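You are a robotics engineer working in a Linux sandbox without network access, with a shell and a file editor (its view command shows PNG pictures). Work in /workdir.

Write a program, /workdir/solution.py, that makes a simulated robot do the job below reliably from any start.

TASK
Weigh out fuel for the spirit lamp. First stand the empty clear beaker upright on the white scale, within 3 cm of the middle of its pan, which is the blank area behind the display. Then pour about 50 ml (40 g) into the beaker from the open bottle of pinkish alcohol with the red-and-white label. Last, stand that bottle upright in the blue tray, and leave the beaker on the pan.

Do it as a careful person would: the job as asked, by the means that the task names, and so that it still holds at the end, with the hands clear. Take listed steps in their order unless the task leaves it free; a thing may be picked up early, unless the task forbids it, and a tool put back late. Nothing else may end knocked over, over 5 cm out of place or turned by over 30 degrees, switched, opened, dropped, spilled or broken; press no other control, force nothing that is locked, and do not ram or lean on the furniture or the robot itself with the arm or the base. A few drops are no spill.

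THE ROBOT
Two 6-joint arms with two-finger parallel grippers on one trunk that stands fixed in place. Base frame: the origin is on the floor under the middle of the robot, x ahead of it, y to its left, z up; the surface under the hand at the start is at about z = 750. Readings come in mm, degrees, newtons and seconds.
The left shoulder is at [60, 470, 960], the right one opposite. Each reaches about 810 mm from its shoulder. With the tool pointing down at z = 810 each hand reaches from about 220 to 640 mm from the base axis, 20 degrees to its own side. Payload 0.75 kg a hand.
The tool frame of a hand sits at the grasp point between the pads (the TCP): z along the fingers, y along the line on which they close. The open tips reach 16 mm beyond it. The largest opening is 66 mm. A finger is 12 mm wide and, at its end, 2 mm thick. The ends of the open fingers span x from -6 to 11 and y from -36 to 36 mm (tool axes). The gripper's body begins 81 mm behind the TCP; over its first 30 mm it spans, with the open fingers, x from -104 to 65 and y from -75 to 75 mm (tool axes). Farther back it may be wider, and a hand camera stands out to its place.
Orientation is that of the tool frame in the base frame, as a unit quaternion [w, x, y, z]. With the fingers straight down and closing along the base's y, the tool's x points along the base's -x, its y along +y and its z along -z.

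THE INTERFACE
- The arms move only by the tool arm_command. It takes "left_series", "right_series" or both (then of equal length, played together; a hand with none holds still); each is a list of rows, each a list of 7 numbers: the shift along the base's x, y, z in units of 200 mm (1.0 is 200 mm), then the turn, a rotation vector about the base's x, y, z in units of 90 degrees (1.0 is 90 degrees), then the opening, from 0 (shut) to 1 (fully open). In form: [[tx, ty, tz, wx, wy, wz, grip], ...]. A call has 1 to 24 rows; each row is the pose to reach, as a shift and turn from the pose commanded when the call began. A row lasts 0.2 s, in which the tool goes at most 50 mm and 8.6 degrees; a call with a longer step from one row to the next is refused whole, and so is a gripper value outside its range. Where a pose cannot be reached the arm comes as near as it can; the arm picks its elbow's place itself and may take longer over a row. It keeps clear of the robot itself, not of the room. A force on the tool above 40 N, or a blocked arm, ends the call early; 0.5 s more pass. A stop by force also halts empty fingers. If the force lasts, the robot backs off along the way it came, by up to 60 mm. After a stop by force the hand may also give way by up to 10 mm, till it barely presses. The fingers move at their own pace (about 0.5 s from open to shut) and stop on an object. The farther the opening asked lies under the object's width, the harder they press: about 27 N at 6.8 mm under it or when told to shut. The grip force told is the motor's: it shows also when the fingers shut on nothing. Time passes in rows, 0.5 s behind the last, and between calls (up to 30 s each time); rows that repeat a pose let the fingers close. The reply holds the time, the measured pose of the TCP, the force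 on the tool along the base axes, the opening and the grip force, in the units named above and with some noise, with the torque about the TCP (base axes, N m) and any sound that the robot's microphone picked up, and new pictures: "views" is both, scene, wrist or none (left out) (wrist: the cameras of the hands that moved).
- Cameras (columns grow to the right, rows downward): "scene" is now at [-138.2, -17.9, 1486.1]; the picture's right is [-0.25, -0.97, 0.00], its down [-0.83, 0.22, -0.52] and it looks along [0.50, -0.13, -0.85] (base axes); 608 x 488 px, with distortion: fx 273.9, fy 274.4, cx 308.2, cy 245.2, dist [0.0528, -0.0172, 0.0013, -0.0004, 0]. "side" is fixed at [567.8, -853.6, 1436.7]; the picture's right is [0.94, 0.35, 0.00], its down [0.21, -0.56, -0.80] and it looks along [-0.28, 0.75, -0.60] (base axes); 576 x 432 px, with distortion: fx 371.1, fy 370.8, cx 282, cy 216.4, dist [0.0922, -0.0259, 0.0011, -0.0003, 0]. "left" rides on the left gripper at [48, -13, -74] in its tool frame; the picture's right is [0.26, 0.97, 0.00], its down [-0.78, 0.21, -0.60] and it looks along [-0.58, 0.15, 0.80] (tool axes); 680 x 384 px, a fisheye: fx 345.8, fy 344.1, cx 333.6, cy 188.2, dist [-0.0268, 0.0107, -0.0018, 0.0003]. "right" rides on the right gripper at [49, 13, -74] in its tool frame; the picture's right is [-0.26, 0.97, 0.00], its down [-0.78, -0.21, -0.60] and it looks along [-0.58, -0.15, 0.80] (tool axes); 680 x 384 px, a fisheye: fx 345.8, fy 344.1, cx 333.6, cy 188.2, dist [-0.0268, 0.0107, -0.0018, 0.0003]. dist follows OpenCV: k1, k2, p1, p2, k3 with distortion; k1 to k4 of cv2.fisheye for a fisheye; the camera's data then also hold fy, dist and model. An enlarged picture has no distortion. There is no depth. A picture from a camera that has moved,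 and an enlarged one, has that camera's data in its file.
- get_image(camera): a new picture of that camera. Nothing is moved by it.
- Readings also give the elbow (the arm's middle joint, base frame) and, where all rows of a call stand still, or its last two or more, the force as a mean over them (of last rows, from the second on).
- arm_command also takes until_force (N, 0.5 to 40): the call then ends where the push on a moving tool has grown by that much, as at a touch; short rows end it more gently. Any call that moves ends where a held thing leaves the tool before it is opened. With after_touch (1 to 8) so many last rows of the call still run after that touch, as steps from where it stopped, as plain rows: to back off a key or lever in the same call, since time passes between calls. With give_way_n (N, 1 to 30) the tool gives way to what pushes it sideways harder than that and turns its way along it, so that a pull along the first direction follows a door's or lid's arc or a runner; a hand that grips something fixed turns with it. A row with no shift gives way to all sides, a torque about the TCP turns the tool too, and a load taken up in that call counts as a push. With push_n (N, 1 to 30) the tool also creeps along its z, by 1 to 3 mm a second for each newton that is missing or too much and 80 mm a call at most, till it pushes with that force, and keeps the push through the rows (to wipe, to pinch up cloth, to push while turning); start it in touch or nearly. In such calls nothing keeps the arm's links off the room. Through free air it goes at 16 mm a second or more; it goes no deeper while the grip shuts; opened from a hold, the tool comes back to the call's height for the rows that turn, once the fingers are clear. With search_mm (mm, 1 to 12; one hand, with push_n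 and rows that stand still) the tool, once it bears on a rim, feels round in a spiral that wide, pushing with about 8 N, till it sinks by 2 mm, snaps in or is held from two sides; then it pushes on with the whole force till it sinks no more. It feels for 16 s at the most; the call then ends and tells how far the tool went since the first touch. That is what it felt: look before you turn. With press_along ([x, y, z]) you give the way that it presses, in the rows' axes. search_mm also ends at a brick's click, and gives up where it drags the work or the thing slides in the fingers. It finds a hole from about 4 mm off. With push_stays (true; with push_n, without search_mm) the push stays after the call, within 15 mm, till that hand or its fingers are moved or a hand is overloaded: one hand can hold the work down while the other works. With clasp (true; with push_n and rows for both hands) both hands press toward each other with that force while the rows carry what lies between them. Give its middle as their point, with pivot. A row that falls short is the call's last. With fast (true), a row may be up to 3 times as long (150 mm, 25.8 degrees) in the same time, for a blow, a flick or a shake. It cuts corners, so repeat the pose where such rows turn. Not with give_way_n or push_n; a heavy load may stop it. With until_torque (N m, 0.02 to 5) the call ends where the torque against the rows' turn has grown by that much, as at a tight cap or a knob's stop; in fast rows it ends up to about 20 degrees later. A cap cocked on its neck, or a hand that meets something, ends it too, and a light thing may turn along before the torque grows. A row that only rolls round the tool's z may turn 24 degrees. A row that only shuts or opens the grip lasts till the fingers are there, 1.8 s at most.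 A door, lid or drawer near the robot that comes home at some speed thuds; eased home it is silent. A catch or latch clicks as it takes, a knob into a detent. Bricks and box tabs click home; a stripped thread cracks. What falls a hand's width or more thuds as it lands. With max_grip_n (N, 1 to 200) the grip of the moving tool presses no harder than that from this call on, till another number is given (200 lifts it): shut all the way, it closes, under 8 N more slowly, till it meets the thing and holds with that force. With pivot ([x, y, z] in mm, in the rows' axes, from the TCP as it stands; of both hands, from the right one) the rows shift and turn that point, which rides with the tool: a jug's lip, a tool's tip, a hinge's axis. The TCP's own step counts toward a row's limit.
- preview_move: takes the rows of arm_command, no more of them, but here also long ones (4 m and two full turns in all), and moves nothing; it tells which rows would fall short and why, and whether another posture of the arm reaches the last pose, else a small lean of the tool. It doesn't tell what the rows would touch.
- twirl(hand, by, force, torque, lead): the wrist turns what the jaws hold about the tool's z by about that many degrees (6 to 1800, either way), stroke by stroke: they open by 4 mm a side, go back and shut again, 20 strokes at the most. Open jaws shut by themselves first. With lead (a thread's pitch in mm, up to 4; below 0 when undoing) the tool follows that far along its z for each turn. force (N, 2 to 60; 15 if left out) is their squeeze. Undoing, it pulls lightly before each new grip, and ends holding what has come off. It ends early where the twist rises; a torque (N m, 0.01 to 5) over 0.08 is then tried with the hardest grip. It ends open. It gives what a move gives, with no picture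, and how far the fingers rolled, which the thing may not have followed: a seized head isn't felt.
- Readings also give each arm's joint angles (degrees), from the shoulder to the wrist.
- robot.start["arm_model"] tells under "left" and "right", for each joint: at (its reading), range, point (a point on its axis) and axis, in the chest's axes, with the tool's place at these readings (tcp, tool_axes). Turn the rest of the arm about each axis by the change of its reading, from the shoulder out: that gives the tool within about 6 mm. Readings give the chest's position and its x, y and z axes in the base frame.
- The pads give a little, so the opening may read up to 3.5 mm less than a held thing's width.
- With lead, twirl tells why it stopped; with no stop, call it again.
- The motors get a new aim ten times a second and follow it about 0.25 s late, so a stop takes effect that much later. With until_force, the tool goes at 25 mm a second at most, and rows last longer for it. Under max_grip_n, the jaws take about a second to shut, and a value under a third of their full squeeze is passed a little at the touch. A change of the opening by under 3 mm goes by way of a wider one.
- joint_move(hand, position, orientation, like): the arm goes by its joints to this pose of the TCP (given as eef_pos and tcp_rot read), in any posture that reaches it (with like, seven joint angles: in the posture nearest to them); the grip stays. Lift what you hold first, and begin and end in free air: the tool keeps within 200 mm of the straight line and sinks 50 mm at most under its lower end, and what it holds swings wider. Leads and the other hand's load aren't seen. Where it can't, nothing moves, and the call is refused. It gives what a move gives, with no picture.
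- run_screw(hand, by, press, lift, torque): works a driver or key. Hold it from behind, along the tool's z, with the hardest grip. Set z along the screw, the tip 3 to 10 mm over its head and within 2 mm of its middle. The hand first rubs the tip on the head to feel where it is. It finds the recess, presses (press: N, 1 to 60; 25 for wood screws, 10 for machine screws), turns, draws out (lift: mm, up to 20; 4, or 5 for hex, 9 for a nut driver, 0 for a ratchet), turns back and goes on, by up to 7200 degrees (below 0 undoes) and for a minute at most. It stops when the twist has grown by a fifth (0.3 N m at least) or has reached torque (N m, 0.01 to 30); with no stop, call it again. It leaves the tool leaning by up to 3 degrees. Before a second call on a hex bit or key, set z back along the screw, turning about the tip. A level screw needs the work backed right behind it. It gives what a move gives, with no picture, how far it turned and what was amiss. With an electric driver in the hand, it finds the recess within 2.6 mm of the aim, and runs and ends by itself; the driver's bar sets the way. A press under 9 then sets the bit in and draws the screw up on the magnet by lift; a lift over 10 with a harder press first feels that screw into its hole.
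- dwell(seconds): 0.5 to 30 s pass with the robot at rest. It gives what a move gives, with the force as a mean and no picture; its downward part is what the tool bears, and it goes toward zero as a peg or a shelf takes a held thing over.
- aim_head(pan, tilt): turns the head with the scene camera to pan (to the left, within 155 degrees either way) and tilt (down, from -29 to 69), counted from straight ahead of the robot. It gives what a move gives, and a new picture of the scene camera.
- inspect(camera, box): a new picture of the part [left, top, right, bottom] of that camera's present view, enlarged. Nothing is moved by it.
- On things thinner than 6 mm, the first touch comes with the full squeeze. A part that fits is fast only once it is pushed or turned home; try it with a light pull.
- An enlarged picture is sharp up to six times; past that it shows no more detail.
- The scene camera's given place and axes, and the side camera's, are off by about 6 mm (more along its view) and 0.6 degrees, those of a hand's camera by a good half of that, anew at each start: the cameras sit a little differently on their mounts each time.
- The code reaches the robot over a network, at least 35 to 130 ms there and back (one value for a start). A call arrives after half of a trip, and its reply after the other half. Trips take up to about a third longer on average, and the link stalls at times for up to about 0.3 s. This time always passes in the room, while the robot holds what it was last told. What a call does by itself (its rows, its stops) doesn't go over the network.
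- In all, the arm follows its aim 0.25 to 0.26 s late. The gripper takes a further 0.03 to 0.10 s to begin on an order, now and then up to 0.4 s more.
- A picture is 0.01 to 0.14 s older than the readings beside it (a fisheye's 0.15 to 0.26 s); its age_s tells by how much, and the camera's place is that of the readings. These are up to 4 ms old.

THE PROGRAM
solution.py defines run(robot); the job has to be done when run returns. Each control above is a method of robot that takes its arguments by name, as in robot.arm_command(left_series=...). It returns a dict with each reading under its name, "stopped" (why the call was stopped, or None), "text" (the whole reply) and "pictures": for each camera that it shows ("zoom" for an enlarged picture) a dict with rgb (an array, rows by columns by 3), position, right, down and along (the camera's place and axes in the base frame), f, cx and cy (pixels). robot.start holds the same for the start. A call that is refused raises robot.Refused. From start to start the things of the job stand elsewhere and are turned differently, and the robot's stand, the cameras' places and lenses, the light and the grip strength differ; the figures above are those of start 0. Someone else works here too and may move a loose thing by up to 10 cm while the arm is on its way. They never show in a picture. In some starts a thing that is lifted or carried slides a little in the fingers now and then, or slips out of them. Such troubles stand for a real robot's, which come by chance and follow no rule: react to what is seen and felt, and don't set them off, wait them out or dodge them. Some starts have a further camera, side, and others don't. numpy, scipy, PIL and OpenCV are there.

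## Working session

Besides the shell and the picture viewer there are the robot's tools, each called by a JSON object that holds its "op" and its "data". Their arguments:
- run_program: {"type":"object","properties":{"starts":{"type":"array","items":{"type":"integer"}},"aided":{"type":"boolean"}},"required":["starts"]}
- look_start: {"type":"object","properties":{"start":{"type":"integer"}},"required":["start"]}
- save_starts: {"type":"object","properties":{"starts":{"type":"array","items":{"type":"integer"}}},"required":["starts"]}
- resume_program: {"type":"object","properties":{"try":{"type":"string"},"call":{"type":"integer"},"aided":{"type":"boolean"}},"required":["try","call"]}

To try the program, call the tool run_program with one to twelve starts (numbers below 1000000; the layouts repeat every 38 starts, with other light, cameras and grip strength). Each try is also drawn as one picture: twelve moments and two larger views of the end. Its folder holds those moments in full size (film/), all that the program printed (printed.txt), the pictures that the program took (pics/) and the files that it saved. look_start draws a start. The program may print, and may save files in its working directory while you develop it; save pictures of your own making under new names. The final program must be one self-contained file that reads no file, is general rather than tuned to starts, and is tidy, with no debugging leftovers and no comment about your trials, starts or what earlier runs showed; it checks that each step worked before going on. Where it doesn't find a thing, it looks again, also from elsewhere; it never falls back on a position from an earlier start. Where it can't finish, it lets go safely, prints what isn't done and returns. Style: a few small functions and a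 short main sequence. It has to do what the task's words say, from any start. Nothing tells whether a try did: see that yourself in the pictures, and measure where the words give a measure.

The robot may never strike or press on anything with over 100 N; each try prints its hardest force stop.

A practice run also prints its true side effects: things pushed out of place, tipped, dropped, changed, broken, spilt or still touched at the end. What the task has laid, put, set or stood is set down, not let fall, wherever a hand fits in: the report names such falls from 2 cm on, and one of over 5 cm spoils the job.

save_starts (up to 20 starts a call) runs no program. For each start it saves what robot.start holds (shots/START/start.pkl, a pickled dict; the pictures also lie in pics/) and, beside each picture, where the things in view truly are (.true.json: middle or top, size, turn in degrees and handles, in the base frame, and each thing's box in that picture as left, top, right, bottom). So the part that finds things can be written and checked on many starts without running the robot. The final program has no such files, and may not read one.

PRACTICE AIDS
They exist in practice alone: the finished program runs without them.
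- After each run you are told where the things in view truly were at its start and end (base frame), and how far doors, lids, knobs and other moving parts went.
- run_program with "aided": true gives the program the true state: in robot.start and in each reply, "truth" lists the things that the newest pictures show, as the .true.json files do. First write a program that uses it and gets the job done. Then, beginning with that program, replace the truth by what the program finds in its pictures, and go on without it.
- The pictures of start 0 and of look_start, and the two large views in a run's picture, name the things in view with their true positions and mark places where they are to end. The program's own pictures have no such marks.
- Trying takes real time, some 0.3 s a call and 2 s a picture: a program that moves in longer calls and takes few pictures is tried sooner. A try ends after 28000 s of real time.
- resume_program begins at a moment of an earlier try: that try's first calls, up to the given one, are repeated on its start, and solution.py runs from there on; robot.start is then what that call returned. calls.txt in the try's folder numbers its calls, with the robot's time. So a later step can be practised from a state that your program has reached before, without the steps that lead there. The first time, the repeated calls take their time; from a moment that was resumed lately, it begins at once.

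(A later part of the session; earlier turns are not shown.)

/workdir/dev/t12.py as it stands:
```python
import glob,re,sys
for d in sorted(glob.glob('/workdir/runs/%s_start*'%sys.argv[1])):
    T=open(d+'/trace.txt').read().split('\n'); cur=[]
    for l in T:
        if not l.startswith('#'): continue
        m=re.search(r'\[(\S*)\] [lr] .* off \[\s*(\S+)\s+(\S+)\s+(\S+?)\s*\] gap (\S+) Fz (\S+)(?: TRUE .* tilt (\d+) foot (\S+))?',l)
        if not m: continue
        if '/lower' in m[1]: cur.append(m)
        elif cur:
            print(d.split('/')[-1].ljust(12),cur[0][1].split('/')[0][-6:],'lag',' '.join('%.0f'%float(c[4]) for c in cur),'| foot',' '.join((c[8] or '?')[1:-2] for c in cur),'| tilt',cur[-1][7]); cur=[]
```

{"op": "run_program", "data": {"starts": [38,40,41,46,48,51,52,53,54,55,56,57], "aided": true}}

```text
start 38: the program ran to its end; ended at 169 s after 180 calls; force stops 0; side effects: none; picture: runs/015_start38/film.png
truly, at the start (base frame, mm): water beaker middle [416.0, 218.0, 798.0], turned 152.0 degrees; kitchen scale pan top [418.0, -2.0, 768.0], turned -90.0 degrees; alcohol bottle middle [379.0, -294.0, 829.0], turned -69.0 degrees; finished tray top [537.0, -354.0, 754.0], turned -96.0 degrees; kitchen scale tare button middle [314.0, -57.0, 769.0], slid to -0.0 (shut 0.0, open 2.0); kitchen scale middle [400.0, -2.0, 759.0], turned -90.0 degrees; green mixing bowl middle [580.0, 108.0, 788.0], turned -90.0 degrees; plaster mixing spatula middle [633.0, -11.0, 755.0], turned -28.0 degrees; blue job tray middle [537.0, -354.0, 765.0], turned -96.0 degrees; articulator upper arm middle [701.0, 158.0, 804.0], turned to -0.0 degrees (shut 0.0, open 115.0)
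truly, at the end (base frame, mm): water beaker middle [418.0, -3.0, 816.0], turned 135.0 degrees; kitchen scale pan top [418.0, -2.0, 768.0], turned -90.0 degrees; alcohol bottle middle [534.0, -351.0, 833.0], turned -66.0 degrees; finished tray top [537.0, -354.0, 754.0], turned -96.0 degrees; yellow note middle [692.0, -532.0, 1027.0], turned -90.0 degrees; white plastic dish middle [705.0, -514.0, 1067.0], turned -90.0 degrees; beige note middle [693.0, -647.0, 1012.0], turned -90.0 degrees; blue job tray middle [537.0, -354.0, 765.0], turned -96.0 degrees; cream note middle [685.0, -728.0, 1012.0], turned -90.0 degrees; black phone middle [713.0, -380.0, 829.0], turned -46.0 degrees; mint cast with wax rim middle [583.0, -737.0, 766.0], turned -88.0 degrees; grey phone stand middle [709.0, -491.0, 766.0], turned -96.0 degrees; tooth case lid middle [700.0, -658.0, 780.0], turned to -0.0 degrees (shut 0.0, open 150.0); tooth case middle [700.0, -658.0, 772.0], turned -86.0 degrees; grinding bur middle [665.0, -733.0, 786.0], turned 149.0 degrees; yellow study cast middle [787.0, -630.0, 1074.0], turned -100.0 degrees
truly, parts that move: kitchen scale tare button slides from 0 (shut) to 2 (open) mm: -0 at the start, -0 to -0 on the way, -0 at the end; articulator upper arm turns from 0 (shut) to 115 (open) degrees: -0 at the start, -0 to -0 on the way, -0 at the end; top bench drawer unit drawer slides from 0 (shut) to 495 (open) mm: 0 at the start, 0 to 0 on the way, 0 at the end; tooth case lid turns from 0 (shut) to 150 (open) degrees: -0 at the start, -0 to -0 on the way, -0 at the end
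Done: 40 g poured.

start 40: the program ran to its end; ended at 176 s after 183 calls; force stops 0; side effects: none; picture: runs/015_start40/film.png
truly, at the start (base frame, mm): water beaker middle [297.0, 51.0, 798.0], turned 163.0 degrees; kitchen scale pan top [418.0, -134.0, 768.0], turned -90.0 degrees; alcohol bottle middle [336.0, -442.0, 829.0], turned -92.0 degrees; finished tray top [560.0, -319.0, 754.0], turned 2.0 degrees; kitchen scale tare button middle [314.0, -189.0, 769.0], slid to -0.0 (shut 0.0, open 2.0); kitchen scale middle [400.0, -134.0, 759.0], turned -90.0 degrees
truly, at the end (base frame, mm): water beaker middle [420.0, -134.0, 816.0], turned 138.0 degrees; kitchen scale pan top [418.0, -134.0, 768.0], turned -90.0 degrees; alcohol bottle middle [563.0, -316.0, 833.0], turned -104.0 degrees; finished tray top [560.0, -319.0, 754.0], turned 2.0 degrees; yellow note middle [692.0, -582.0, 1027.0], turned -90.0 degrees; white plastic dish middle [705.0, -564.0, 1067.0], turned -90.0 degrees; blue job tray middle [560.0, -319.0, 765.0], turned 2.0 degrees; beige note middle [693.0, -697.0, 1012.0], turned -90.0 degrees; black phone middle [713.0, -430.0, 829.0], turned -46.0 degrees; grey phone stand middle [708.0, -541.0, 766.0], turned -96.0 degrees; cream note middle [685.0, -778.0, 1012.0], turned -90.0 degrees; kitchen scale tare button middle [314.0, -189.0, 769.0], slid to -0.0 (shut 0.0, open 2.0); bagged cast middle [751.0, -625.0, 796.0], turned 60.0 degrees; mint cast with wax rim middle [582.0, -788.0, 766.0], turned -88.0 degrees; yellow study cast middle [787.0, -680.0, 1074.0], turned -100.0 degrees; tooth case lid middle [700.0, -708.0, 780.0], turned to -0.0 degrees (shut 0.0, open 150.0)
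truly, parts that move: kitchen scale tare button slides from 0 (shut) to 2 (open) mm: -0 at the start, -0 to -0 on the way, -0 at the end; articulator upper arm turns from 0 (shut) to 115 (open) degrees: -0 at the start, -0 to -0 on the way, -0 at the end; tooth case lid turns from 0 (shut) to 150 (open) degrees: -0 at the start, -0 to -0 on the way, -0 at the end; tooth case lid turns from 0 (shut) to 150 (open) degrees: -0 at the start, -0 to -0 on the way, -0 at the end; tooth case lid turns from 0 (shut) to 150 (open) degrees: -0 at the start, -0 to -0 on the way, -0 at the end
Done: 40 g poured.

start 41: the program ran to its end; ended at 165 s after 174 calls; force stops 0; side effects: none; picture: runs/015_start41/film.png
truly, at the start (base frame, mm): water beaker middle [317.0, 262.0, 798.0], turned -3.0 degrees; kitchen scale pan top [418.0, 18.0, 768.0], turned -90.0 degrees; alcohol bottle middle [385.0, -244.0, 829.0], turned -9.0 degrees; finished tray top [529.0, -221.0, 754.0], turned 26.0 degrees; kitchen scale tare button middle [314.0, -37.0, 769.0], slid to -0.0 (shut 0.0, open 2.0); kitchen scale middle [400.0, 18.0, 759.0], turned -90.0 degrees; blue job tray middle [529.0, -221.0, 765.0], turned 26.0 degrees; green mixing bowl middle [580.0, 128.0, 788.0], turned -90.0 degrees
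truly, at the end (base frame, mm): water beaker middle [418.0, 18.0, 816.0], turned -14.0 degrees; kitchen scale pan top [418.0, 18.0, 768.0], turned -90.0 degrees; alcohol bottle middle [529.0, -219.0, 833.0], turned 11.0 degrees; finished tray top [529.0, -221.0, 754.0], turned 26.0 degrees; yellow note middle [692.0, -632.0, 1027.0], turned -90.0 degrees; white plastic dish middle [705.0, -614.0, 1067.0], turned -90.0 degrees; black phone middle [713.0, -480.0, 829.0], turned -46.0 degrees; beige note middle [693.0, -747.0, 1012.0], turned -90.0 degrees; grey phone stand middle [708.0, -591.0, 766.0], turned -96.0 degrees; blue job tray middle [529.0, -221.0, 765.0], turned 26.0 degrees; cream note middle [685.0, -828.0, 1012.0], turned -90.0 degrees; bagged cast middle [751.0, -675.0, 796.0], turned 60.0 degrees; tooth case lid middle [700.0, -758.0, 780.0], turned to -0.0 degrees (shut 0.0, open 150.0); bagged cast middle [743.0, -684.0, 765.0], turned -70.0 degrees; yellow study cast middle [787.0, -730.0, 1074.0], turned -100.0 degrees; pair of casts in bite middle [796.0, -536.0, 780.0], turned -14.0 degrees
truly, parts that move: kitchen scale tare button slides from 0 (shut) to 2 (open) mm: -0 at the start, -0 to -0 on the way, -0 at the end; top bench drawer unit drawer slides from 0 (shut) to 495 (open) mm: 0 at the start, 0 to 0 on the way, 0 at the end; articulator upper arm turns from 0 (shut) to 115 (open) degrees: -0 at the start, -0 to -0 on the way, -0 at the end; tooth case lid turns from 0 (shut) to 150 (open) degrees: -0 at the start, -0 to -0 on the way, -0 at the end
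Done: 39 g poured.

start 46: the program ran to its end; ended at 170 s after 175 calls; force stops 0; side effects: none; picture: runs/015_start46/film.png
truly, at the start (base frame, mm): water beaker middle [302.0, 200.0, 798.0], turned -120.0 degrees; kitchen scale pan top [418.0, -54.0, 768.0], turned -90.0 degrees; alcohol bottle middle [419.0, -326.0, 829.0], turned 3.0 degrees; finished tray top [563.0, -241.0, 754.0], turned -86.0 degrees; kitchen scale tare button middle [314.0, -109.0, 769.0], slid to -0.0 (shut 0.0, open 2.0); kitchen scale middle [400.0, -54.0, 759.0], turned -90.0 degrees; blue job tray middle [563.0, -241.0, 765.0], turned -86.0 degrees; green mixing bowl middle [580.0, 56.0, 788.0], turned -90.0 degrees; plaster mixing spatula middle [633.0, -63.0, 755.0], turned -28.0 degrees
truly, at the end (base frame, mm): water beaker middle [420.0, -52.0, 816.0], turned -126.0 degrees; kitchen scale pan top [418.0, -54.0, 768.0], turned -90.0 degrees; alcohol bottle middle [559.0, -240.0, 833.0], turned 25.0 degrees; finished tray top [563.0, -241.0, 754.0], turned -86.0 degrees; yellow note middle [692.0, -582.0, 1027.0], turned -90.0 degrees; white plastic dish middle [705.0, -564.0, 1067.0], turned -90.0 degrees; beige note middle [693.0, -697.0, 1012.0], turned -90.0 degrees; black phone middle [713.0, -430.0, 829.0], turned -46.0 degrees; grey phone stand middle [709.0, -541.0, 766.0], turned -96.0 degrees; cream note middle [685.0, -778.0, 1012.0], turned -90.0 degrees; blue job tray middle [563.0, -241.0, 765.0], turned -86.0 degrees; mint cast with wax rim middle [583.0, -787.0, 766.0], turned -88.0 degrees; bagged cast middle [751.0, -625.0, 796.0], turned 60.0 degrees; tooth case lid middle [700.0, -708.0, 780.0], turned to -0.0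 degrees (shut 0.0, open 150.0); yellow study cast middle [787.0, -680.0, 1074.0], turned -100.0 degrees; tooth case middle [700.0, -708.0, 772.0], turned -86.0 degrees
truly, parts that move: kitchen scale tare button slides from 0 (shut) to 2 (open) mm: -0 at the start, -0 to -0 on the way, -0 at the end; top bench drawer unit drawer slides from 0 (shut) to 495 (open) mm: 0 at the start, 0 to 0 on the way, 0 at the end; second bench drawer unit drawer slides from 0 (shut) to 495 (open) mm: 0 at the start, 0 to 0 on the way, 0 at the end; articulator upper arm turns from 0 (shut) to 115 (open) degrees: -0 at the start, -0 to -0 on the way, -0 at the end; tooth case lid turns from 0 (shut) to 150 (open) degrees: -0 at the start, -0 to -0 on the way, -0 at the end
Done: 40 g poured.

start 48: the program ran to its end; ended at 199 s after 211 calls; force stops 0; side effects: none; picture: runs/015_start48/film.png
truly, at the start (base frame, mm): water beaker middle [414.0, 122.0, 798.0], turned 110.0 degrees; kitchen scale pan top [418.0, -104.0, 768.0], turned -90.0 degrees; alcohol bottle middle [286.0, -245.0, 829.0], turned 52.0 degrees; finished tray top [519.0, -381.0, 754.0], turned -77.0 degrees; kitchen scale middle [400.0, -104.0, 759.0], turned -90.0 degrees; kitchen scale tare button middle [314.0, -159.0, 769.0], slid to -0.0 (shut 0.0, open 2.0); blue job tray middle [519.0, -381.0, 765.0], turned -77.0 degrees; green mixing bowl middle [580.0, 6.0, 788.0], turned -90.0 degrees; white plastic dish middle [705.0, -564.0, 1067.0], turned -90.0 degrees; yellow note middle [692.0, -582.0, 1027.0], turned -90.0 degrees; plaster mixing spatula middle [633.0, -113.0, 755.0], turned -28.0 degrees
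truly, at the end (base frame, mm): water beaker middle [418.0, -103.0, 816.0], turned 82.0 degrees; kitchen scale pan top [418.0, -104.0, 768.0], turned -90.0 degrees; alcohol bottle middle [517.0, -376.0, 833.0], turned 16.0 degrees; finished tray top [519.0, -381.0, 754.0], turned -77.0 degrees; yellow note middle [692.0, -582.0, 1027.0], turned -90.0 degrees; blue job tray middle [519.0, -381.0, 765.0], turned -77.0 degrees; white plastic dish middle [705.0, -564.0, 1067.0], turned -90.0 degrees; beige note middle [693.0, -697.0, 1012.0], turned -90.0 degrees; black phone middle [713.0, -430.0, 829.0], turned -46.0 degrees; grey phone stand middle [708.0, -541.0, 766.0], turned -96.0 degrees; cream note middle [685.0, -778.0, 1012.0], turned -90.0 degrees; bagged cast middle [751.0, -625.0, 796.0], turned 60.0 degrees; mint cast with wax rim middle [582.0, -788.0, 766.0], turned -88.0 degrees; yellow study cast middle [787.0, -680.0, 1074.0], turned -100.0 degrees; tooth case lid middle [700.0, -708.0, 780.0], turned to -0.0 degrees (shut 0.0, open 150.0); tooth case middle [700.0, -708.0, 772.0], turned -86.0 degrees
truly, parts that move: kitchen scale tare button slides from 0 (shut) to 2 (open) mm: -0 at the start, -0 to -0 on the way, -0 at the end; articulator upper arm turns from 0 (shut) to 115 (open) degrees: -0 at the start, -0 to -0 on the way, -0 at the end; top bench drawer unit drawer slides from 0 (shut) to 495 (open) mm: 0 at the start, 0 to 0 on the way, 0 at the end; tooth case lid turns from 0 (shut) to 150 (open) degrees: -0 at the start, -0 to -0 on the way, -0 at the end
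Done: 40 g poured.

start 51: the program ran to its end; ended at 164 s after 176 calls; force stops 0; side effects: none; picture: runs/015_start51/film.png
truly, at the start (base frame, mm): water beaker middle [301.0, 257.0, 798.0], turned 55.0 degrees; kitchen scale pan top [372.0, 0.0, 768.0], turned -90.0 degrees; alcohol bottle middle [306.0, -212.0, 829.0], turned 97.0 degrees; finished tray top [496.0, -253.0, 754.0], turned -17.0 degrees; kitchen scale tare button middle [268.0, -55.0, 769.0], slid to -0.0 (shut 0.0, open 2.0); kitchen scale middle [354.0, 0.0, 759.0], turned -90.0 degrees; green mixing bowl middle [539.0, 101.0, 788.0], turned -90.0 degrees; blue job tray middle [496.0, -253.0, 765.0], turned -17.0 degrees; plaster mixing spatula middle [587.0, -9.0, 755.0], turned -28.0 degrees; articulator upper arm middle [655.0, 160.0, 804.0], turned to -0.0 degrees (shut 0.0, open 115.0); brass hinge articulator middle [669.0, 160.0, 785.0], turned -90.0 degrees
truly, at the end (base frame, mm): water beaker middle [373.0, 0.0, 816.0], turned 39.0 degrees; kitchen scale pan top [372.0, 0.0, 768.0], turned -90.0 degrees; alcohol bottle middle [494.0, -252.0, 833.0], turned 82.0 degrees; finished tray top [496.0, -253.0, 754.0], turned -17.0 degrees; yellow note middle [692.0, -582.0, 1027.0], turned -90.0 degrees; white plastic dish middle [705.0, -564.0, 1067.0], turned -90.0 degrees; beige note middle [693.0, -697.0, 1012.0], turned -90.0 degrees; black phone middle [713.0, -430.0, 829.0], turned -46.0 degrees; blue job tray middle [496.0, -253.0, 765.0], turned -17.0 degrees; grey phone stand middle [709.0, -541.0, 766.0], turned -96.0 degrees; cream note middle [685.0, -778.0, 1012.0], turned -90.0 degrees; bagged cast middle [751.0, -625.0, 796.0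], turned 60.0 degrees; mint cast with wax rim middle [583.0, -787.0, 766.0], turned -88.0 degrees; tooth case lid middle [700.0, -708.0, 780.0], turned to -0.0 degrees (shut 0.0, open 150.0); yellow study cast middle [787.0, -680.0, 1074.0], turned -100.0 degrees; tooth case middle [700.0, -708.0, 772.0], turned -86.0 degrees
truly, parts that move: kitchen scale tare button slides from 0 (shut) to 2 (open) mm: -0 at the start, -0 to -0 on the way, -0 at the end; articulator upper arm turns from 0 (shut) to 115 (open) degrees: -0 at the start, -0 to -0 on the way, -0 at the end; top bench drawer unit drawer slides from 0 (shut) to 495 (open) mm: 0 at the start, 0 to 0 on the way, 0 at the end; second bench drawer unit drawer slides from 0 (shut) to 495 (open) mm: 0 at the start, 0 to 0 on the way, 0 at the end; tooth case lid turns from 0 (shut) to 150 (open) degrees: -0 at the start, -0 to -0 on the way, -0 at the end
Done: 40 g poured.

start 52: the program ran to its end; ended at 180 s after 181 calls; force stops 0; side effects: none; picture: runs/015_start52/film.png
truly, at the start (base frame, mm): water beaker middle [305.0, 295.0, 798.0], turned 157.0 degrees; kitchen scale pan top [418.0, 104.0, 768.0], turned -90.0 degrees; alcohol bottle middle [325.0, -60.0, 829.0], turned 51.0 degrees; finished tray top [623.0, -97.0, 754.0], turned -26.0 degrees; kitchen scale tare button middle [314.0, 49.0, 769.0], slid to -0.0 (shut 0.0, open 2.0); kitchen scale middle [400.0, 104.0, 759.0], turned -90.0 degrees; green mixing bowl middle [580.0, 214.0, 788.0], turned -90.0 degrees; plaster mixing spatula middle [633.0, 95.0, 755.0], turned -28.0 degrees
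truly, at the end (base frame, mm): water beaker middle [416.0, 102.0, 816.0], turned 139.0 degrees; kitchen scale pan top [418.0, 104.0, 768.0], turned -90.0 degrees; alcohol bottle middle [621.0, -94.0, 833.0], turned 50.0 degrees; finished tray top [623.0, -97.0, 754.0], turned -26.0 degrees; yellow note middle [692.0, -532.0, 1027.0], turned -90.0 degrees; white plastic dish middle [705.0, -514.0, 1067.0], turned -90.0 degrees; beige note middle [693.0, -647.0, 1012.0], turned -90.0 degrees; cream note middle [685.0, -728.0, 1012.0], turned -90.0 degrees; black phone middle [713.0, -380.0, 829.0], turned -46.0 degrees; mint cast with wax rim middle [582.0, -738.0, 766.0], turned -88.0 degrees; grey phone stand middle [708.0, -491.0, 766.0], turned -96.0 degrees; tooth case lid middle [700.0, -658.0, 780.0], turned to -0.0 degrees (shut 0.0, open 150.0); yellow study cast middle [787.0, -630.0, 1074.0], turned -100.0 degrees; grinding bur middle [665.0, -733.0, 786.0], turned 149.0 degrees; tooth case middle [700.0, -658.0, 772.0], turned -86.0 degrees; grinding bur middle [670.0, -712.0, 782.0], turned 1.0 degrees
truly, parts that move: kitchen scale tare button slides from 0 (shut) to 2 (open) mm: -0 at the start, -0 to -0 on the way, -0 at the end; articulator upper arm turns from 0 (shut) to 115 (open) degrees: -0 at the start, -0 to -0 on the way, -0 at the end; second bench drawer unit drawer slides from 0 (shut) to 495 (open) mm: 0 at the start, 0 to 0 on the way, 0 at the end; tooth case lid turns from 0 (shut) to 150 (open) degrees: -0 at the start, -0 to -0 on the way, -0 at the end
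Done: 40 g poured.

start 53: the program ran to its end; ended at 165 s after 173 calls; force stops 0; side effects: none; picture: runs/015_start53/film.png
truly, at the start (base frame, mm): water beaker middle [382.0, 144.0, 798.0], turned -2.0 degrees; kitchen scale pan top [336.0, 0.0, 768.0], turned -90.0 degrees; alcohol bottle middle [307.0, -170.0, 829.0], turned 61.0 degrees; finished tray top [550.0, -314.0, 754.0], turned -47.0 degrees; kitchen scale tare button middle [232.0, -55.0, 769.0], slid to -0.0 (shut 0.0, open 2.0); kitchen scale middle [318.0, 0.0, 759.0], turned -90.0 degrees; green mixing bowl middle [498.0, 110.0, 788.0], turned -90.0 degrees; plaster mixing spatula middle [551.0, -9.0, 755.0], turned -28.0 degrees; blue job tray middle [550.0, -314.0, 765.0], turned -47.0 degrees; articulator upper arm middle [619.0, 160.0, 804.0], turned to -0.0 degrees (shut 0.0, open 115.0)
truly, at the end (base frame, mm): water beaker middle [337.0, -3.0, 816.0], turned -14.0 degrees; kitchen scale pan top [336.0, 0.0, 768.0], turned -90.0 degrees; alcohol bottle middle [555.0, -313.0, 833.0], turned 48.0 degrees; finished tray top [550.0, -314.0, 754.0], turned -47.0 degrees; yellow note middle [692.0, -582.0, 1027.0], turned -90.0 degrees; white plastic dish middle [705.0, -564.0, 1067.0], turned -90.0 degrees; beige note middle [693.0, -697.0, 1012.0], turned -90.0 degrees; blue job tray middle [550.0, -314.0, 765.0], turned -47.0 degrees; black phone middle [713.0, -430.0, 829.0], turned -46.0 degrees; cream note middle [685.0, -778.0, 1012.0], turned -90.0 degrees; grey phone stand middle [709.0, -541.0, 766.0], turned -96.0 degrees; mint cast with wax rim middle [583.0, -787.0, 766.0], turned -88.0 degrees; bagged cast middle [751.0, -625.0, 796.0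], turned 60.0 degrees; yellow study cast middle [787.0, -680.0, 1074.0], turned -100.0 degrees; tooth case lid middle [700.0, -708.0, 780.0], turned to -0.0 degrees (shut 0.0, open 150.0); tooth case middle [700.0, -708.0, 772.0], turned -86.0 degrees
truly, parts that move: kitchen scale tare button slides from 0 (shut) to 2 (open) mm: -0 at the start, -0 to -0 on the way, -0 at the end; articulator upper arm turns from 0 (shut) to 115 (open) degrees: -0 at the start, -0 to -0 on the way, -0 at the end; top bench drawer unit drawer slides from 0 (shut) to 495 (open) mm: 0 at the start, 0 to 0 on the way, 0 at the end; tooth case lid turns from 0 (shut) to 150 (open) degrees: -0 at the start, -0 to -0 on the way, -0 at the end
Done: 40 g poured.

start 54: the program ran to its end; ended at 162 s after 177 calls; force stops 0; side effects: none; picture: runs/015_start54/film.png
truly, at the start (base frame, mm): water beaker middle [428.0, 250.0, 798.0], turned -65.0 degrees; kitchen scale pan top [468.0, -44.0, 768.0], turned -90.0 degrees; alcohol bottle middle [349.0, -183.0, 829.0], turned 54.0 degrees; finished tray top [529.0, -342.0, 754.0], turned 2.0 degrees; kitchen scale tare button middle [364.0, -99.0, 769.0], slid to -0.0 (shut 0.0, open 2.0); kitchen scale middle [450.0, -44.0, 759.0], turned -90.0 degrees; green mixing bowl middle [630.0, 66.0, 788.0], turned -90.0 degrees; blue job tray middle [529.0, -342.0, 765.0], turned 2.0 degrees; plaster mixing spatula middle [683.0, -53.0, 755.0], turned -28.0 degrees
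truly, at the end (base frame, mm): water beaker middle [468.0, -49.0, 816.0], turned -84.0 degrees; kitchen scale pan top [468.0, -44.0, 768.0], turned -90.0 degrees; alcohol bottle middle [524.0, -337.0, 833.0], turned 43.0 degrees; finished tray top [529.0, -342.0, 754.0], turned 1.0 degrees; blue job tray middle [529.0, -342.0, 765.0], turned 1.0 degrees; yellow note middle [742.0, -582.0, 1027.0], turned -90.0 degrees; white plastic dish middle [755.0, -564.0, 1067.0], turned -90.0 degrees; beige note middle [743.0, -697.0, 1012.0], turned -90.0 degrees; black phone middle [763.0, -430.0, 829.0], turned -46.0 degrees; grey phone stand middle [759.0, -541.0, 766.0], turned -96.0 degrees; cream note middle [735.0, -778.0, 1012.0], turned -90.0 degrees; mint cast with wax rim middle [633.0, -787.0, 766.0], turned -88.0 degrees
truly, parts that move: kitchen scale tare button slides from 0 (shut) to 2 (open) mm: -0 at the start, -0 to -0 on the way, -0 at the end; top bench drawer unit drawer slides from 0 (shut) to 495 (open) mm: 0 at the start, 0 to 0 on the way, 0 at the end; articulator upper arm turns from 0 (shut) to 115 (open) degrees: -0 at the start, -0 to -0 on the way, -0 at the end; second bench drawer unit drawer slides from 0 (shut) to 495 (open) mm: 0 at the start, 0 to 0 on the way, 0 at the end
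Done: 41 g poured.

start 55: the program ran to its end; ended at 163 s after 178 calls; force stops 0; side effects: none; picture: runs/015_start55/film.png
truly, at the start (base frame, mm): water beaker middle [306.0, 288.0, 798.0], turned -109.0 degrees; kitchen scale pan top [339.0, 50.0, 768.0], turned -90.0 degrees; alcohol bottle middle [311.0, -248.0, 829.0], turned -83.0 degrees; finished tray top [542.0, -182.0, 754.0], turned 70.0 degrees; kitchen scale tare button middle [235.0, -5.0, 769.0], slid to -0.0 (shut 0.0, open 2.0); green mixing bowl middle [501.0, 160.0, 788.0], turned -90.0 degrees; kitchen scale middle [321.0, 50.0, 759.0], turned -90.0 degrees; articulator upper arm middle [622.0, 210.0, 804.0], turned to -0.0 degrees (shut 0.0, open 115.0); plaster mixing spatula middle [554.0, 41.0, 755.0], turned -28.0 degrees; brass hinge articulator middle [636.0, 210.0, 785.0], turned -90.0 degrees; blue job tray middle [542.0, -182.0, 765.0], turned 70.0 degrees
truly, at the end (base frame, mm): water beaker middle [339.0, 50.0, 816.0], turned -128.0 degrees; kitchen scale pan top [339.0, 50.0, 768.0], turned -90.0 degrees; alcohol bottle middle [544.0, -178.0, 833.0], turned -93.0 degrees; finished tray top [542.0, -182.0, 754.0], turned 70.0 degrees; yellow note middle [692.0, -532.0, 1027.0], turned -90.0 degrees; white plastic dish middle [705.0, -514.0, 1067.0], turned -90.0 degrees; beige note middle [693.0, -647.0, 1012.0], turned -90.0 degrees; cream note middle [685.0, -728.0, 1012.0], turned -90.0 degrees; black phone middle [713.0, -380.0, 829.0], turned -46.0 degrees; mint cast with wax rim middle [582.0, -738.0, 766.0], turned -88.0 degrees; grey phone stand middle [708.0, -491.0, 766.0], turned -96.0 degrees; yellow study cast middle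 [787.0, -630.0, 1074.0], turned -100.0 degrees; tooth case lid middle [700.0, -658.0, 780.0], turned to -0.0 degrees (shut 0.0, open 150.0); tooth case middle [700.0, -658.0, 772.0], turned -86.0 degrees; grinding bur middle [665.0, -733.0, 786.0], turned 149.0 degrees; bagged cast middle [751.0, -575.0, 796.0], turned 60.0 degrees
truly, parts that move: kitchen scale tare button slides from 0 (shut) to 2 (open) mm: -0 at the start, -0 to -0 on the way, -0 at the end; articulator upper arm turns from 0 (shut) to 115 (open) degrees: -0 at the start, -0 to -0 on the way, -0 at the end; top bench drawer unit drawer slides from 0 (shut) to 495 (open) mm: 0 at the start, 0 to 0 on the way, 0 at the end; second bench drawer unit drawer slides from 0 (shut) to 495 (open) mm: 0 at the start, 0 to 0 on the way, 0 at the end; tooth case lid turns from 0 (shut) to 150 (open) degrees: -0 at the start, -0 to -0 on the way, -0 at the end
Done: 40 g poured.

start 56: the program ran to its end; ended at 192 s after 191 calls; force stops 0; side effects: none; picture: runs/015_start56/film.png
truly, at the start (base frame, mm): water beaker middle [376.0, 281.0, 798.0], turned 125.0 degrees; kitchen scale pan top [418.0, -8.0, 768.0], turned -90.0 degrees; alcohol bottle middle [354.0, -235.0, 829.0], turned 58.0 degrees; finished tray top [566.0, -212.0, 754.0], turned 71.0 degrees; kitchen scale tare button middle [314.0, -63.0, 769.0], slid to -0.0 (shut 0.0, open 2.0); green mixing bowl middle [580.0, 102.0, 788.0], turned -90.0 degrees; kitchen scale middle [400.0, -8.0, 759.0], turned -90.0 degrees; articulator upper arm middle [701.0, 152.0, 804.0], turned to -0.0 degrees (shut 0.0, open 115.0); plaster mixing spatula middle [633.0, -17.0, 755.0], turned -28.0 degrees
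truly, at the end (base frame, mm): water beaker middle [414.0, -15.0, 816.0], turned 86.0 degrees; kitchen scale pan top [418.0, -8.0, 768.0], turned -90.0 degrees; alcohol bottle middle [562.0, -210.0, 833.0], turned 66.0 degrees; finished tray top [566.0, -212.0, 754.0], turned 71.0 degrees; yellow note middle [692.0, -532.0, 1027.0], turned -90.0 degrees; white plastic dish middle [705.0, -514.0, 1067.0], turned -90.0 degrees; beige note middle [693.0, -647.0, 1012.0], turned -90.0 degrees; cream note middle [685.0, -728.0, 1012.0], turned -90.0 degrees; black phone middle [713.0, -380.0, 829.0], turned -46.0 degrees; mint cast with wax rim middle [583.0, -737.0, 766.0], turned -88.0 degrees; grey phone stand middle [709.0, -491.0, 766.0], turned -96.0 degrees; tooth case lid middle [700.0, -658.0, 780.0], turned to -0.0 degrees (shut 0.0, open 150.0); yellow study cast middle [787.0, -630.0, 1074.0], turned -100.0 degrees; tooth case middle [700.0, -658.0, 772.0], turned -86.0 degrees; grinding bur middle [665.0, -733.0, 786.0], turned 149.0 degrees; bagged cast middle [751.0, -575.0, 796.0], turned 60.0 degrees
truly, parts that move: kitchen scale tare button slides from 0 (shut) to 2 (open) mm: -0 at the start, -0 to -0 on the way, -0 at the end; articulator upper arm turns from 0 (shut) to 115 (open) degrees: -0 at the start, -0 to -0 on the way, -0 at the end; top bench drawer unit drawer slides from 0 (shut) to 495 (open) mm: 0 at the start, 0 to 0 on the way, 0 at the end; second bench drawer unit drawer slides from 0 (shut) to 495 (open) mm: 0 at the start, 0 to 0 on the way, 0 at the end; tooth case lid turns from 0 (shut) to 150 (open) degrees: -0 at the start, -0 to -0 on the way, -0 at the end
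the beaker is not where the left hand expects it
Done: 40 g poured.

start 57: the program ran to its end; ended at 210 s after 220 calls; force stops 0; side effects: none; picture: runs/015_start57/film.png
truly, at the start (base frame, mm): water beaker middle [408.0, 154.0, 798.0], turned -105.0 degrees; kitchen scale pan top [468.0, -43.0, 768.0], turned -90.0 degrees; alcohol bottle middle [324.0, -215.0, 829.0], turned 120.0 degrees; finished tray top [557.0, -274.0, 754.0], turned -166.0 degrees; kitchen scale tare button middle [364.0, -98.0, 769.0], slid to -0.0 (shut 0.0, open 2.0); kitchen scale middle [450.0, -43.0, 759.0], turned -90.0 degrees; green mixing bowl middle [630.0, 67.0, 788.0], turned -90.0 degrees
truly, at the end (base frame, mm): water beaker middle [467.0, -46.0, 816.0], turned -132.0 degrees; kitchen scale pan top [468.0, -43.0, 768.0], turned -90.0 degrees; alcohol bottle middle [560.0, -272.0, 833.0], turned 106.0 degrees; finished tray top [557.0, -274.0, 754.0], turned -166.0 degrees; yellow note middle [742.0, -532.0, 1027.0], turned -90.0 degrees; white plastic dish middle [755.0, -514.0, 1067.0], turned -90.0 degrees; blue job tray middle [557.0, -274.0, 765.0], turned -166.0 degrees; beige note middle [743.0, -647.0, 1012.0], turned -90.0 degrees; cream note middle [735.0, -728.0, 1012.0], turned -90.0 degrees; black phone middle [763.0, -380.0, 829.0], turned -46.0 degrees; mint cast with wax rim middle [633.0, -737.0, 766.0], turned -88.0 degrees; grey phone stand middle [759.0, -491.0, 766.0], turned -96.0 degrees; tooth case lid middle [750.0, -658.0, 780.0], turned to -0.0 degrees (shut 0.0, open 150.0); grinding bur middle [715.0, -733.0, 786.0], turned 149.0 degrees; tooth case middle [750.0, -658.0, 772.0], turned -86.0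 degrees
truly, parts that move: kitchen scale tare button slides from 0 (shut) to 2 (open) mm: -0 at the start, -0 to -0 on the way, -0 at the end; top bench drawer unit drawer slides from 0 (shut) to 495 (open) mm: 0 at the start, 0 to 0 on the way, 0 at the end; articulator upper arm turns from 0 (shut) to 115 (open) degrees: -0 at the start, -0 to -0 on the way, -0 at the end; second bench drawer unit drawer slides from 0 (shut) to 495 (open) mm: 0 at the start, 0 to 0 on the way, 0 at the end; tooth case lid turns from 0 (shut) to 150 (open) degrees: -0 at the start, -0 to -0 on the way, -0 at the end
Done: 39 g poured.
```

```bash
cd /workdir/dev; python3 sm.py 015 | cut -c1-200 | grep -v "PRINT Done"; python3 t12.py 015 | awk '{print substr($1,10),$2,$(NF-3),"t"$NF}' | paste - - - - - -; cat held.py | head -30; python3 held.py ../runs/014_start* ../runs/015_start* 2>&1 | cut -c1-210 | head -60
```

```text
== 015_start38 #173 165.4 | bea-look .72 .62 .65 bea-held .49 sca-unm .93 bot-unm .78 bot-look .61 .61 .58 bot-held .49 bot-watch .59 .49 .57 tra-unm .96
== 015_start40 #176 170.2 | bea-look .71 .59 .65 bea-held .47 sca-unm .95 bot-unm .77 bot-look .64 .67 .63 bot-held .42 bot-watch .63 .64 .63 tra-unm .95
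== 015_start41 #167 160.2 | bea-look .59 .58 .60 bea-held .46 sca-unm .92 bot-unm .76 bot-look .61 .62 .60 bot-held .38 bot-watch .55 .55 .55 tra-unm .94
== 015_start46 #168 164.8 | bea-look .63 .57 .48 bea-held .40 sca-unm .93 bot-unm .75 bot-look .63 .64 .59 bot-held .42 bot-watch .57 .64 .60 tra-unm .94
== 015_start48 #204 194.6 | bea-look .72 .67 .69 .57 .49 .54 bea-held .47 sca-unm .92 bot-unm .75 bot-look .56 .61 .51 bot-held .38 bot-watch .61 .51 .54 tra-unm .95
== 015_start51 #169 160.0 | bea-look .68 .61 .62 bea-held .50 sca-unm .91 bot-unm .75 bot-look .63 .61 .55 bot-held .40 bot-watch .60 .65 .60 tra-unm .90
== 015_start52 #174 174.3 | bea-look .74 .63 .58 bea-held .49 sca-unm .95 bot-unm .76 bot-look .57 .58 .57 bot-held .39 bot-watch .59 .57 .61 tra-unm .97
== 015_start53 #166 160.3 | bea-look .63 .54 .52 bea-held .40 sca-unm .80 bot-unm .77 bot-look .60 .58 .59 bot-held .41 bot-watch .61 .62 .63 tra-unm .94
== 015_start54 #170 157.7 | bea-look .68 .61 .65 bea-held .49 sca-unm .94 bot-unm .77 bot-look .66 .61 .54 bot-held .38 bot-watch .59 .59 .59 tra-unm .93
== 015_start55 #171 158.2 | bea-look .59 .55 .58 bea-held .42 sca-unm .83 bot-unm .74 bot-look .53 .60 .58 bot-held .41 bot-watch .62 .65 .63 tra-unm .94
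== 015_start56 #184 186.4 | bea-look .68 .09 .11 .65 .63 .62 bea-held .43 sca-unm .93 bot-unm .76 bot-look .61 .64 .62 bot-held .45 bot-watch .58 .66 .60 tra-unm .90
    #12 MOVED pick_beaker/move water beaker [376, 281, 798] [396, 296, 798] tilt 0
    #13 MOVED pick_beaker/close_in/look water beaker [396, 296, 798] [422, 314, 798] tilt 0
    #14 MOVED pick_beaker/close_in/move water beaker [422, 314, 798] [443, 330, 798] tilt 0
    #16 PRINT the beaker is not where the left hand expects it
== 015_start57 #213 205.4 | bea-look .75 .62 .54 .61 .54 .54 bea-held .47 sca-unm .92 bot-unm .70 bot-look .63 .64 .56 bot-held .39 bot-watch .60 .65 .65 tra-unm .92
38 beaker 68 t1	38 bottle 54 t1	40 beaker 67 t2	40 bottle 54 t0	41 beaker 67 t2	41 bottle 54 t1
46 beaker 67 t5	46 bottle 54 t1	48 beaker 49 t4	48 beaker 68 t2	48 bottle 54 t1	51 beaker 68 t1
51 bottle 54 t1	52 beaker 66 t4	52 bottle 54 t0	53 beaker 67 t3	53 bottle 54 t0	54 beaker 67 t2
54 bottle 54 t0	55 beaker 68 t1	55 bottle 54 t1	56 beaker 67 t4	56 bottle 54 t0	57 beaker 50 t1
57 beaker 67 t2	57 bottle 54 t1				
from vis import *
import sys
from scipy.spatial.transform import Rotation
def pose(rep,side):
    w,x,y,z=rep[side+'_tcp_rot']; return np.array(rep[side+'_eef_pos']),Rotation.from_quat([x,y,z,w]).as_matrix()
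for r in sys.argv[1:]:
    out=[]; last=None
    for l in pickle.load(open(f'/workdir/runs/{r}/log.pkl','rb')):
        if 'right_eef_pos' in l['reply']: rep=l['reply']
        if l['tag'].endswith('take_hold/set_grip'): out.append('|'); last=None
        if 'fit' in l and l['call']=='get_image' and 'check_hold' in l['tag']:
            side=l['args']['camera']; P,R=pose(rep,side)
            f=l['fit']; v=np.r_[(f['pos']+75*f['rot'][:,2]-P)@R,np.degrees(np.arctan2(*(R.T@-f['rot'][:,2])[[2,0]]))]
            if last is None or np.abs(v-last).max()>2.5 or f['score']<.3: out.append('%s#%d%s%.2f'%(f['thing'][:2],l['n'],str(v.round().astype(int).tolist()).replace(' ',''),f['score']))
            last=v
    print(r,*out)
../runs/014_start10 | be#18[3,32,5,75]0.56 | be#52[0,-33,8,75]0.54 | bo#107[0,-1,-2,25]0.44 bo#112[3,-1,-5,27]0.47 bo#118[6,-1,-7,28]0.37 bo#185[8,-1,-9,32]0.42
../runs/014_start16 | be#21[3,32,11,75]0.49 be#23[3,32,11,77]0.47 | be#57[7,-31,9,61]0.49 be#62[6,-32,11,66]0.42 | bo#110[0,-1,-1,26]0.40
../runs/014_start18 | be#22[5,32,10,74]0.55 | bo#73[-1,0,-1,25]0.40
../runs/014_start39 | be#18[7,-30,7,63]0.56 | bo#74[0,0,1,25]0.48
../runs/014_start42 | be#20[2,33,7,75]0.44 | bo#76[1,-1,-1,25]0.43 bo#87[8,-1,1,27]0.43 bo#150[11,0,3,29]0.48
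../runs/014_start43 | be#34[1,33,8,75]0.55 | bo#81[-1,2,-1,25]0.37 bo#92[7,1,0,29]0.43 bo#167[7,1,1,32]0.44
../runs/014_start44 | be#21[4,31,7,76]0.63 | bo#69[-4,2,-2,25]0.43
../runs/014_start45 | be#18[3,32,9,75]0.56 | be#51[5,-32,10,73]0.52 | bo#108[-3,1,-2,24]0.40
../runs/014_start47 | be#34[4,32,8,76]0.62 | be#68[3,-34,10,75]0.54 | bo#121[-1,-1,-1,24]0.45 bo#197[1,-2,-5,21]0.47
../runs/014_start49 | be#35[4,32,9,75]0.60 | be#69[5,-33,8,75]0.52 | bo#127[2,0,-2,25]0.46 | bo#256[-1,0,2,25]0.54
../runs/014_start50 | be#35[2,32,7,76]0.56 | be#71[1,-34,7,76]0.46 | bo#127[-3,-1,-1,24]0.42
../runs/014_start8 | be#20[4,31,7,67]0.52 | bo#71[3,0,0,24]0.38 bo#147[4,0,-2,26]0.39
../runs/015_start38 | be#20[3,33,9,74]0.55 | bo#72[2,-1,1,24]0.50
../runs/015_start40 | be#19[2,-34,6,76]0.48 be#24[4,-33,5,79]0.52 | bo#76[1,0,0,25]0.42 bo#152[3,-2,-3,27]0.42
../runs/015_start41 | be#20[2,32,8,75]0.56 | bo#70[2,0,0,24]0.49 bo#75[6,1,-4,28]0.38 bo#81[10,1,-7,30]0.40
../runs/015_start46 | be#20[3,34,9,70]0.42 | bo#71[2,-1,-1,25]0.43
../runs/015_start48 | be#20[4,32,7,75]0.60 | be#54[3,-31,8,76]0.51 | bo#106[-1,1,-2,25]0.38
../runs/015_start51 | be#20[4,33,9,75]0.58 | bo#72[-2,-1,-1,25]0.40 bo#146[1,-1,-2,28]0.44
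../runs/015_start52 | be#20[1,33,9,75]0.51 | bo#72[-2,1,0,25]0.39
../runs/015_start53 | be#20[3,33,8,76]0.49 | bo#70[1,0,-2,25]0.41
../runs/015_start54 | be#21[6,31,7,65]0.58 | bo#76[0,-1,-1,25]0.39
../runs/015_start55 | be#20[2,31,6,76]0.53 | bo#71[-2,0,-2,24]0.43
../runs/015_start56 | be#35[3,34,14,74]0.50 | bo#86[-2,-1,-2,25]0.46
../runs/015_start57 | be#20[2,33,10,75]0.50 | be#54[4,-32,5,67]0.50 | bo#108[-3,-1,-1,25]0.40 bo#113[0,-1,0,27]0.40
```

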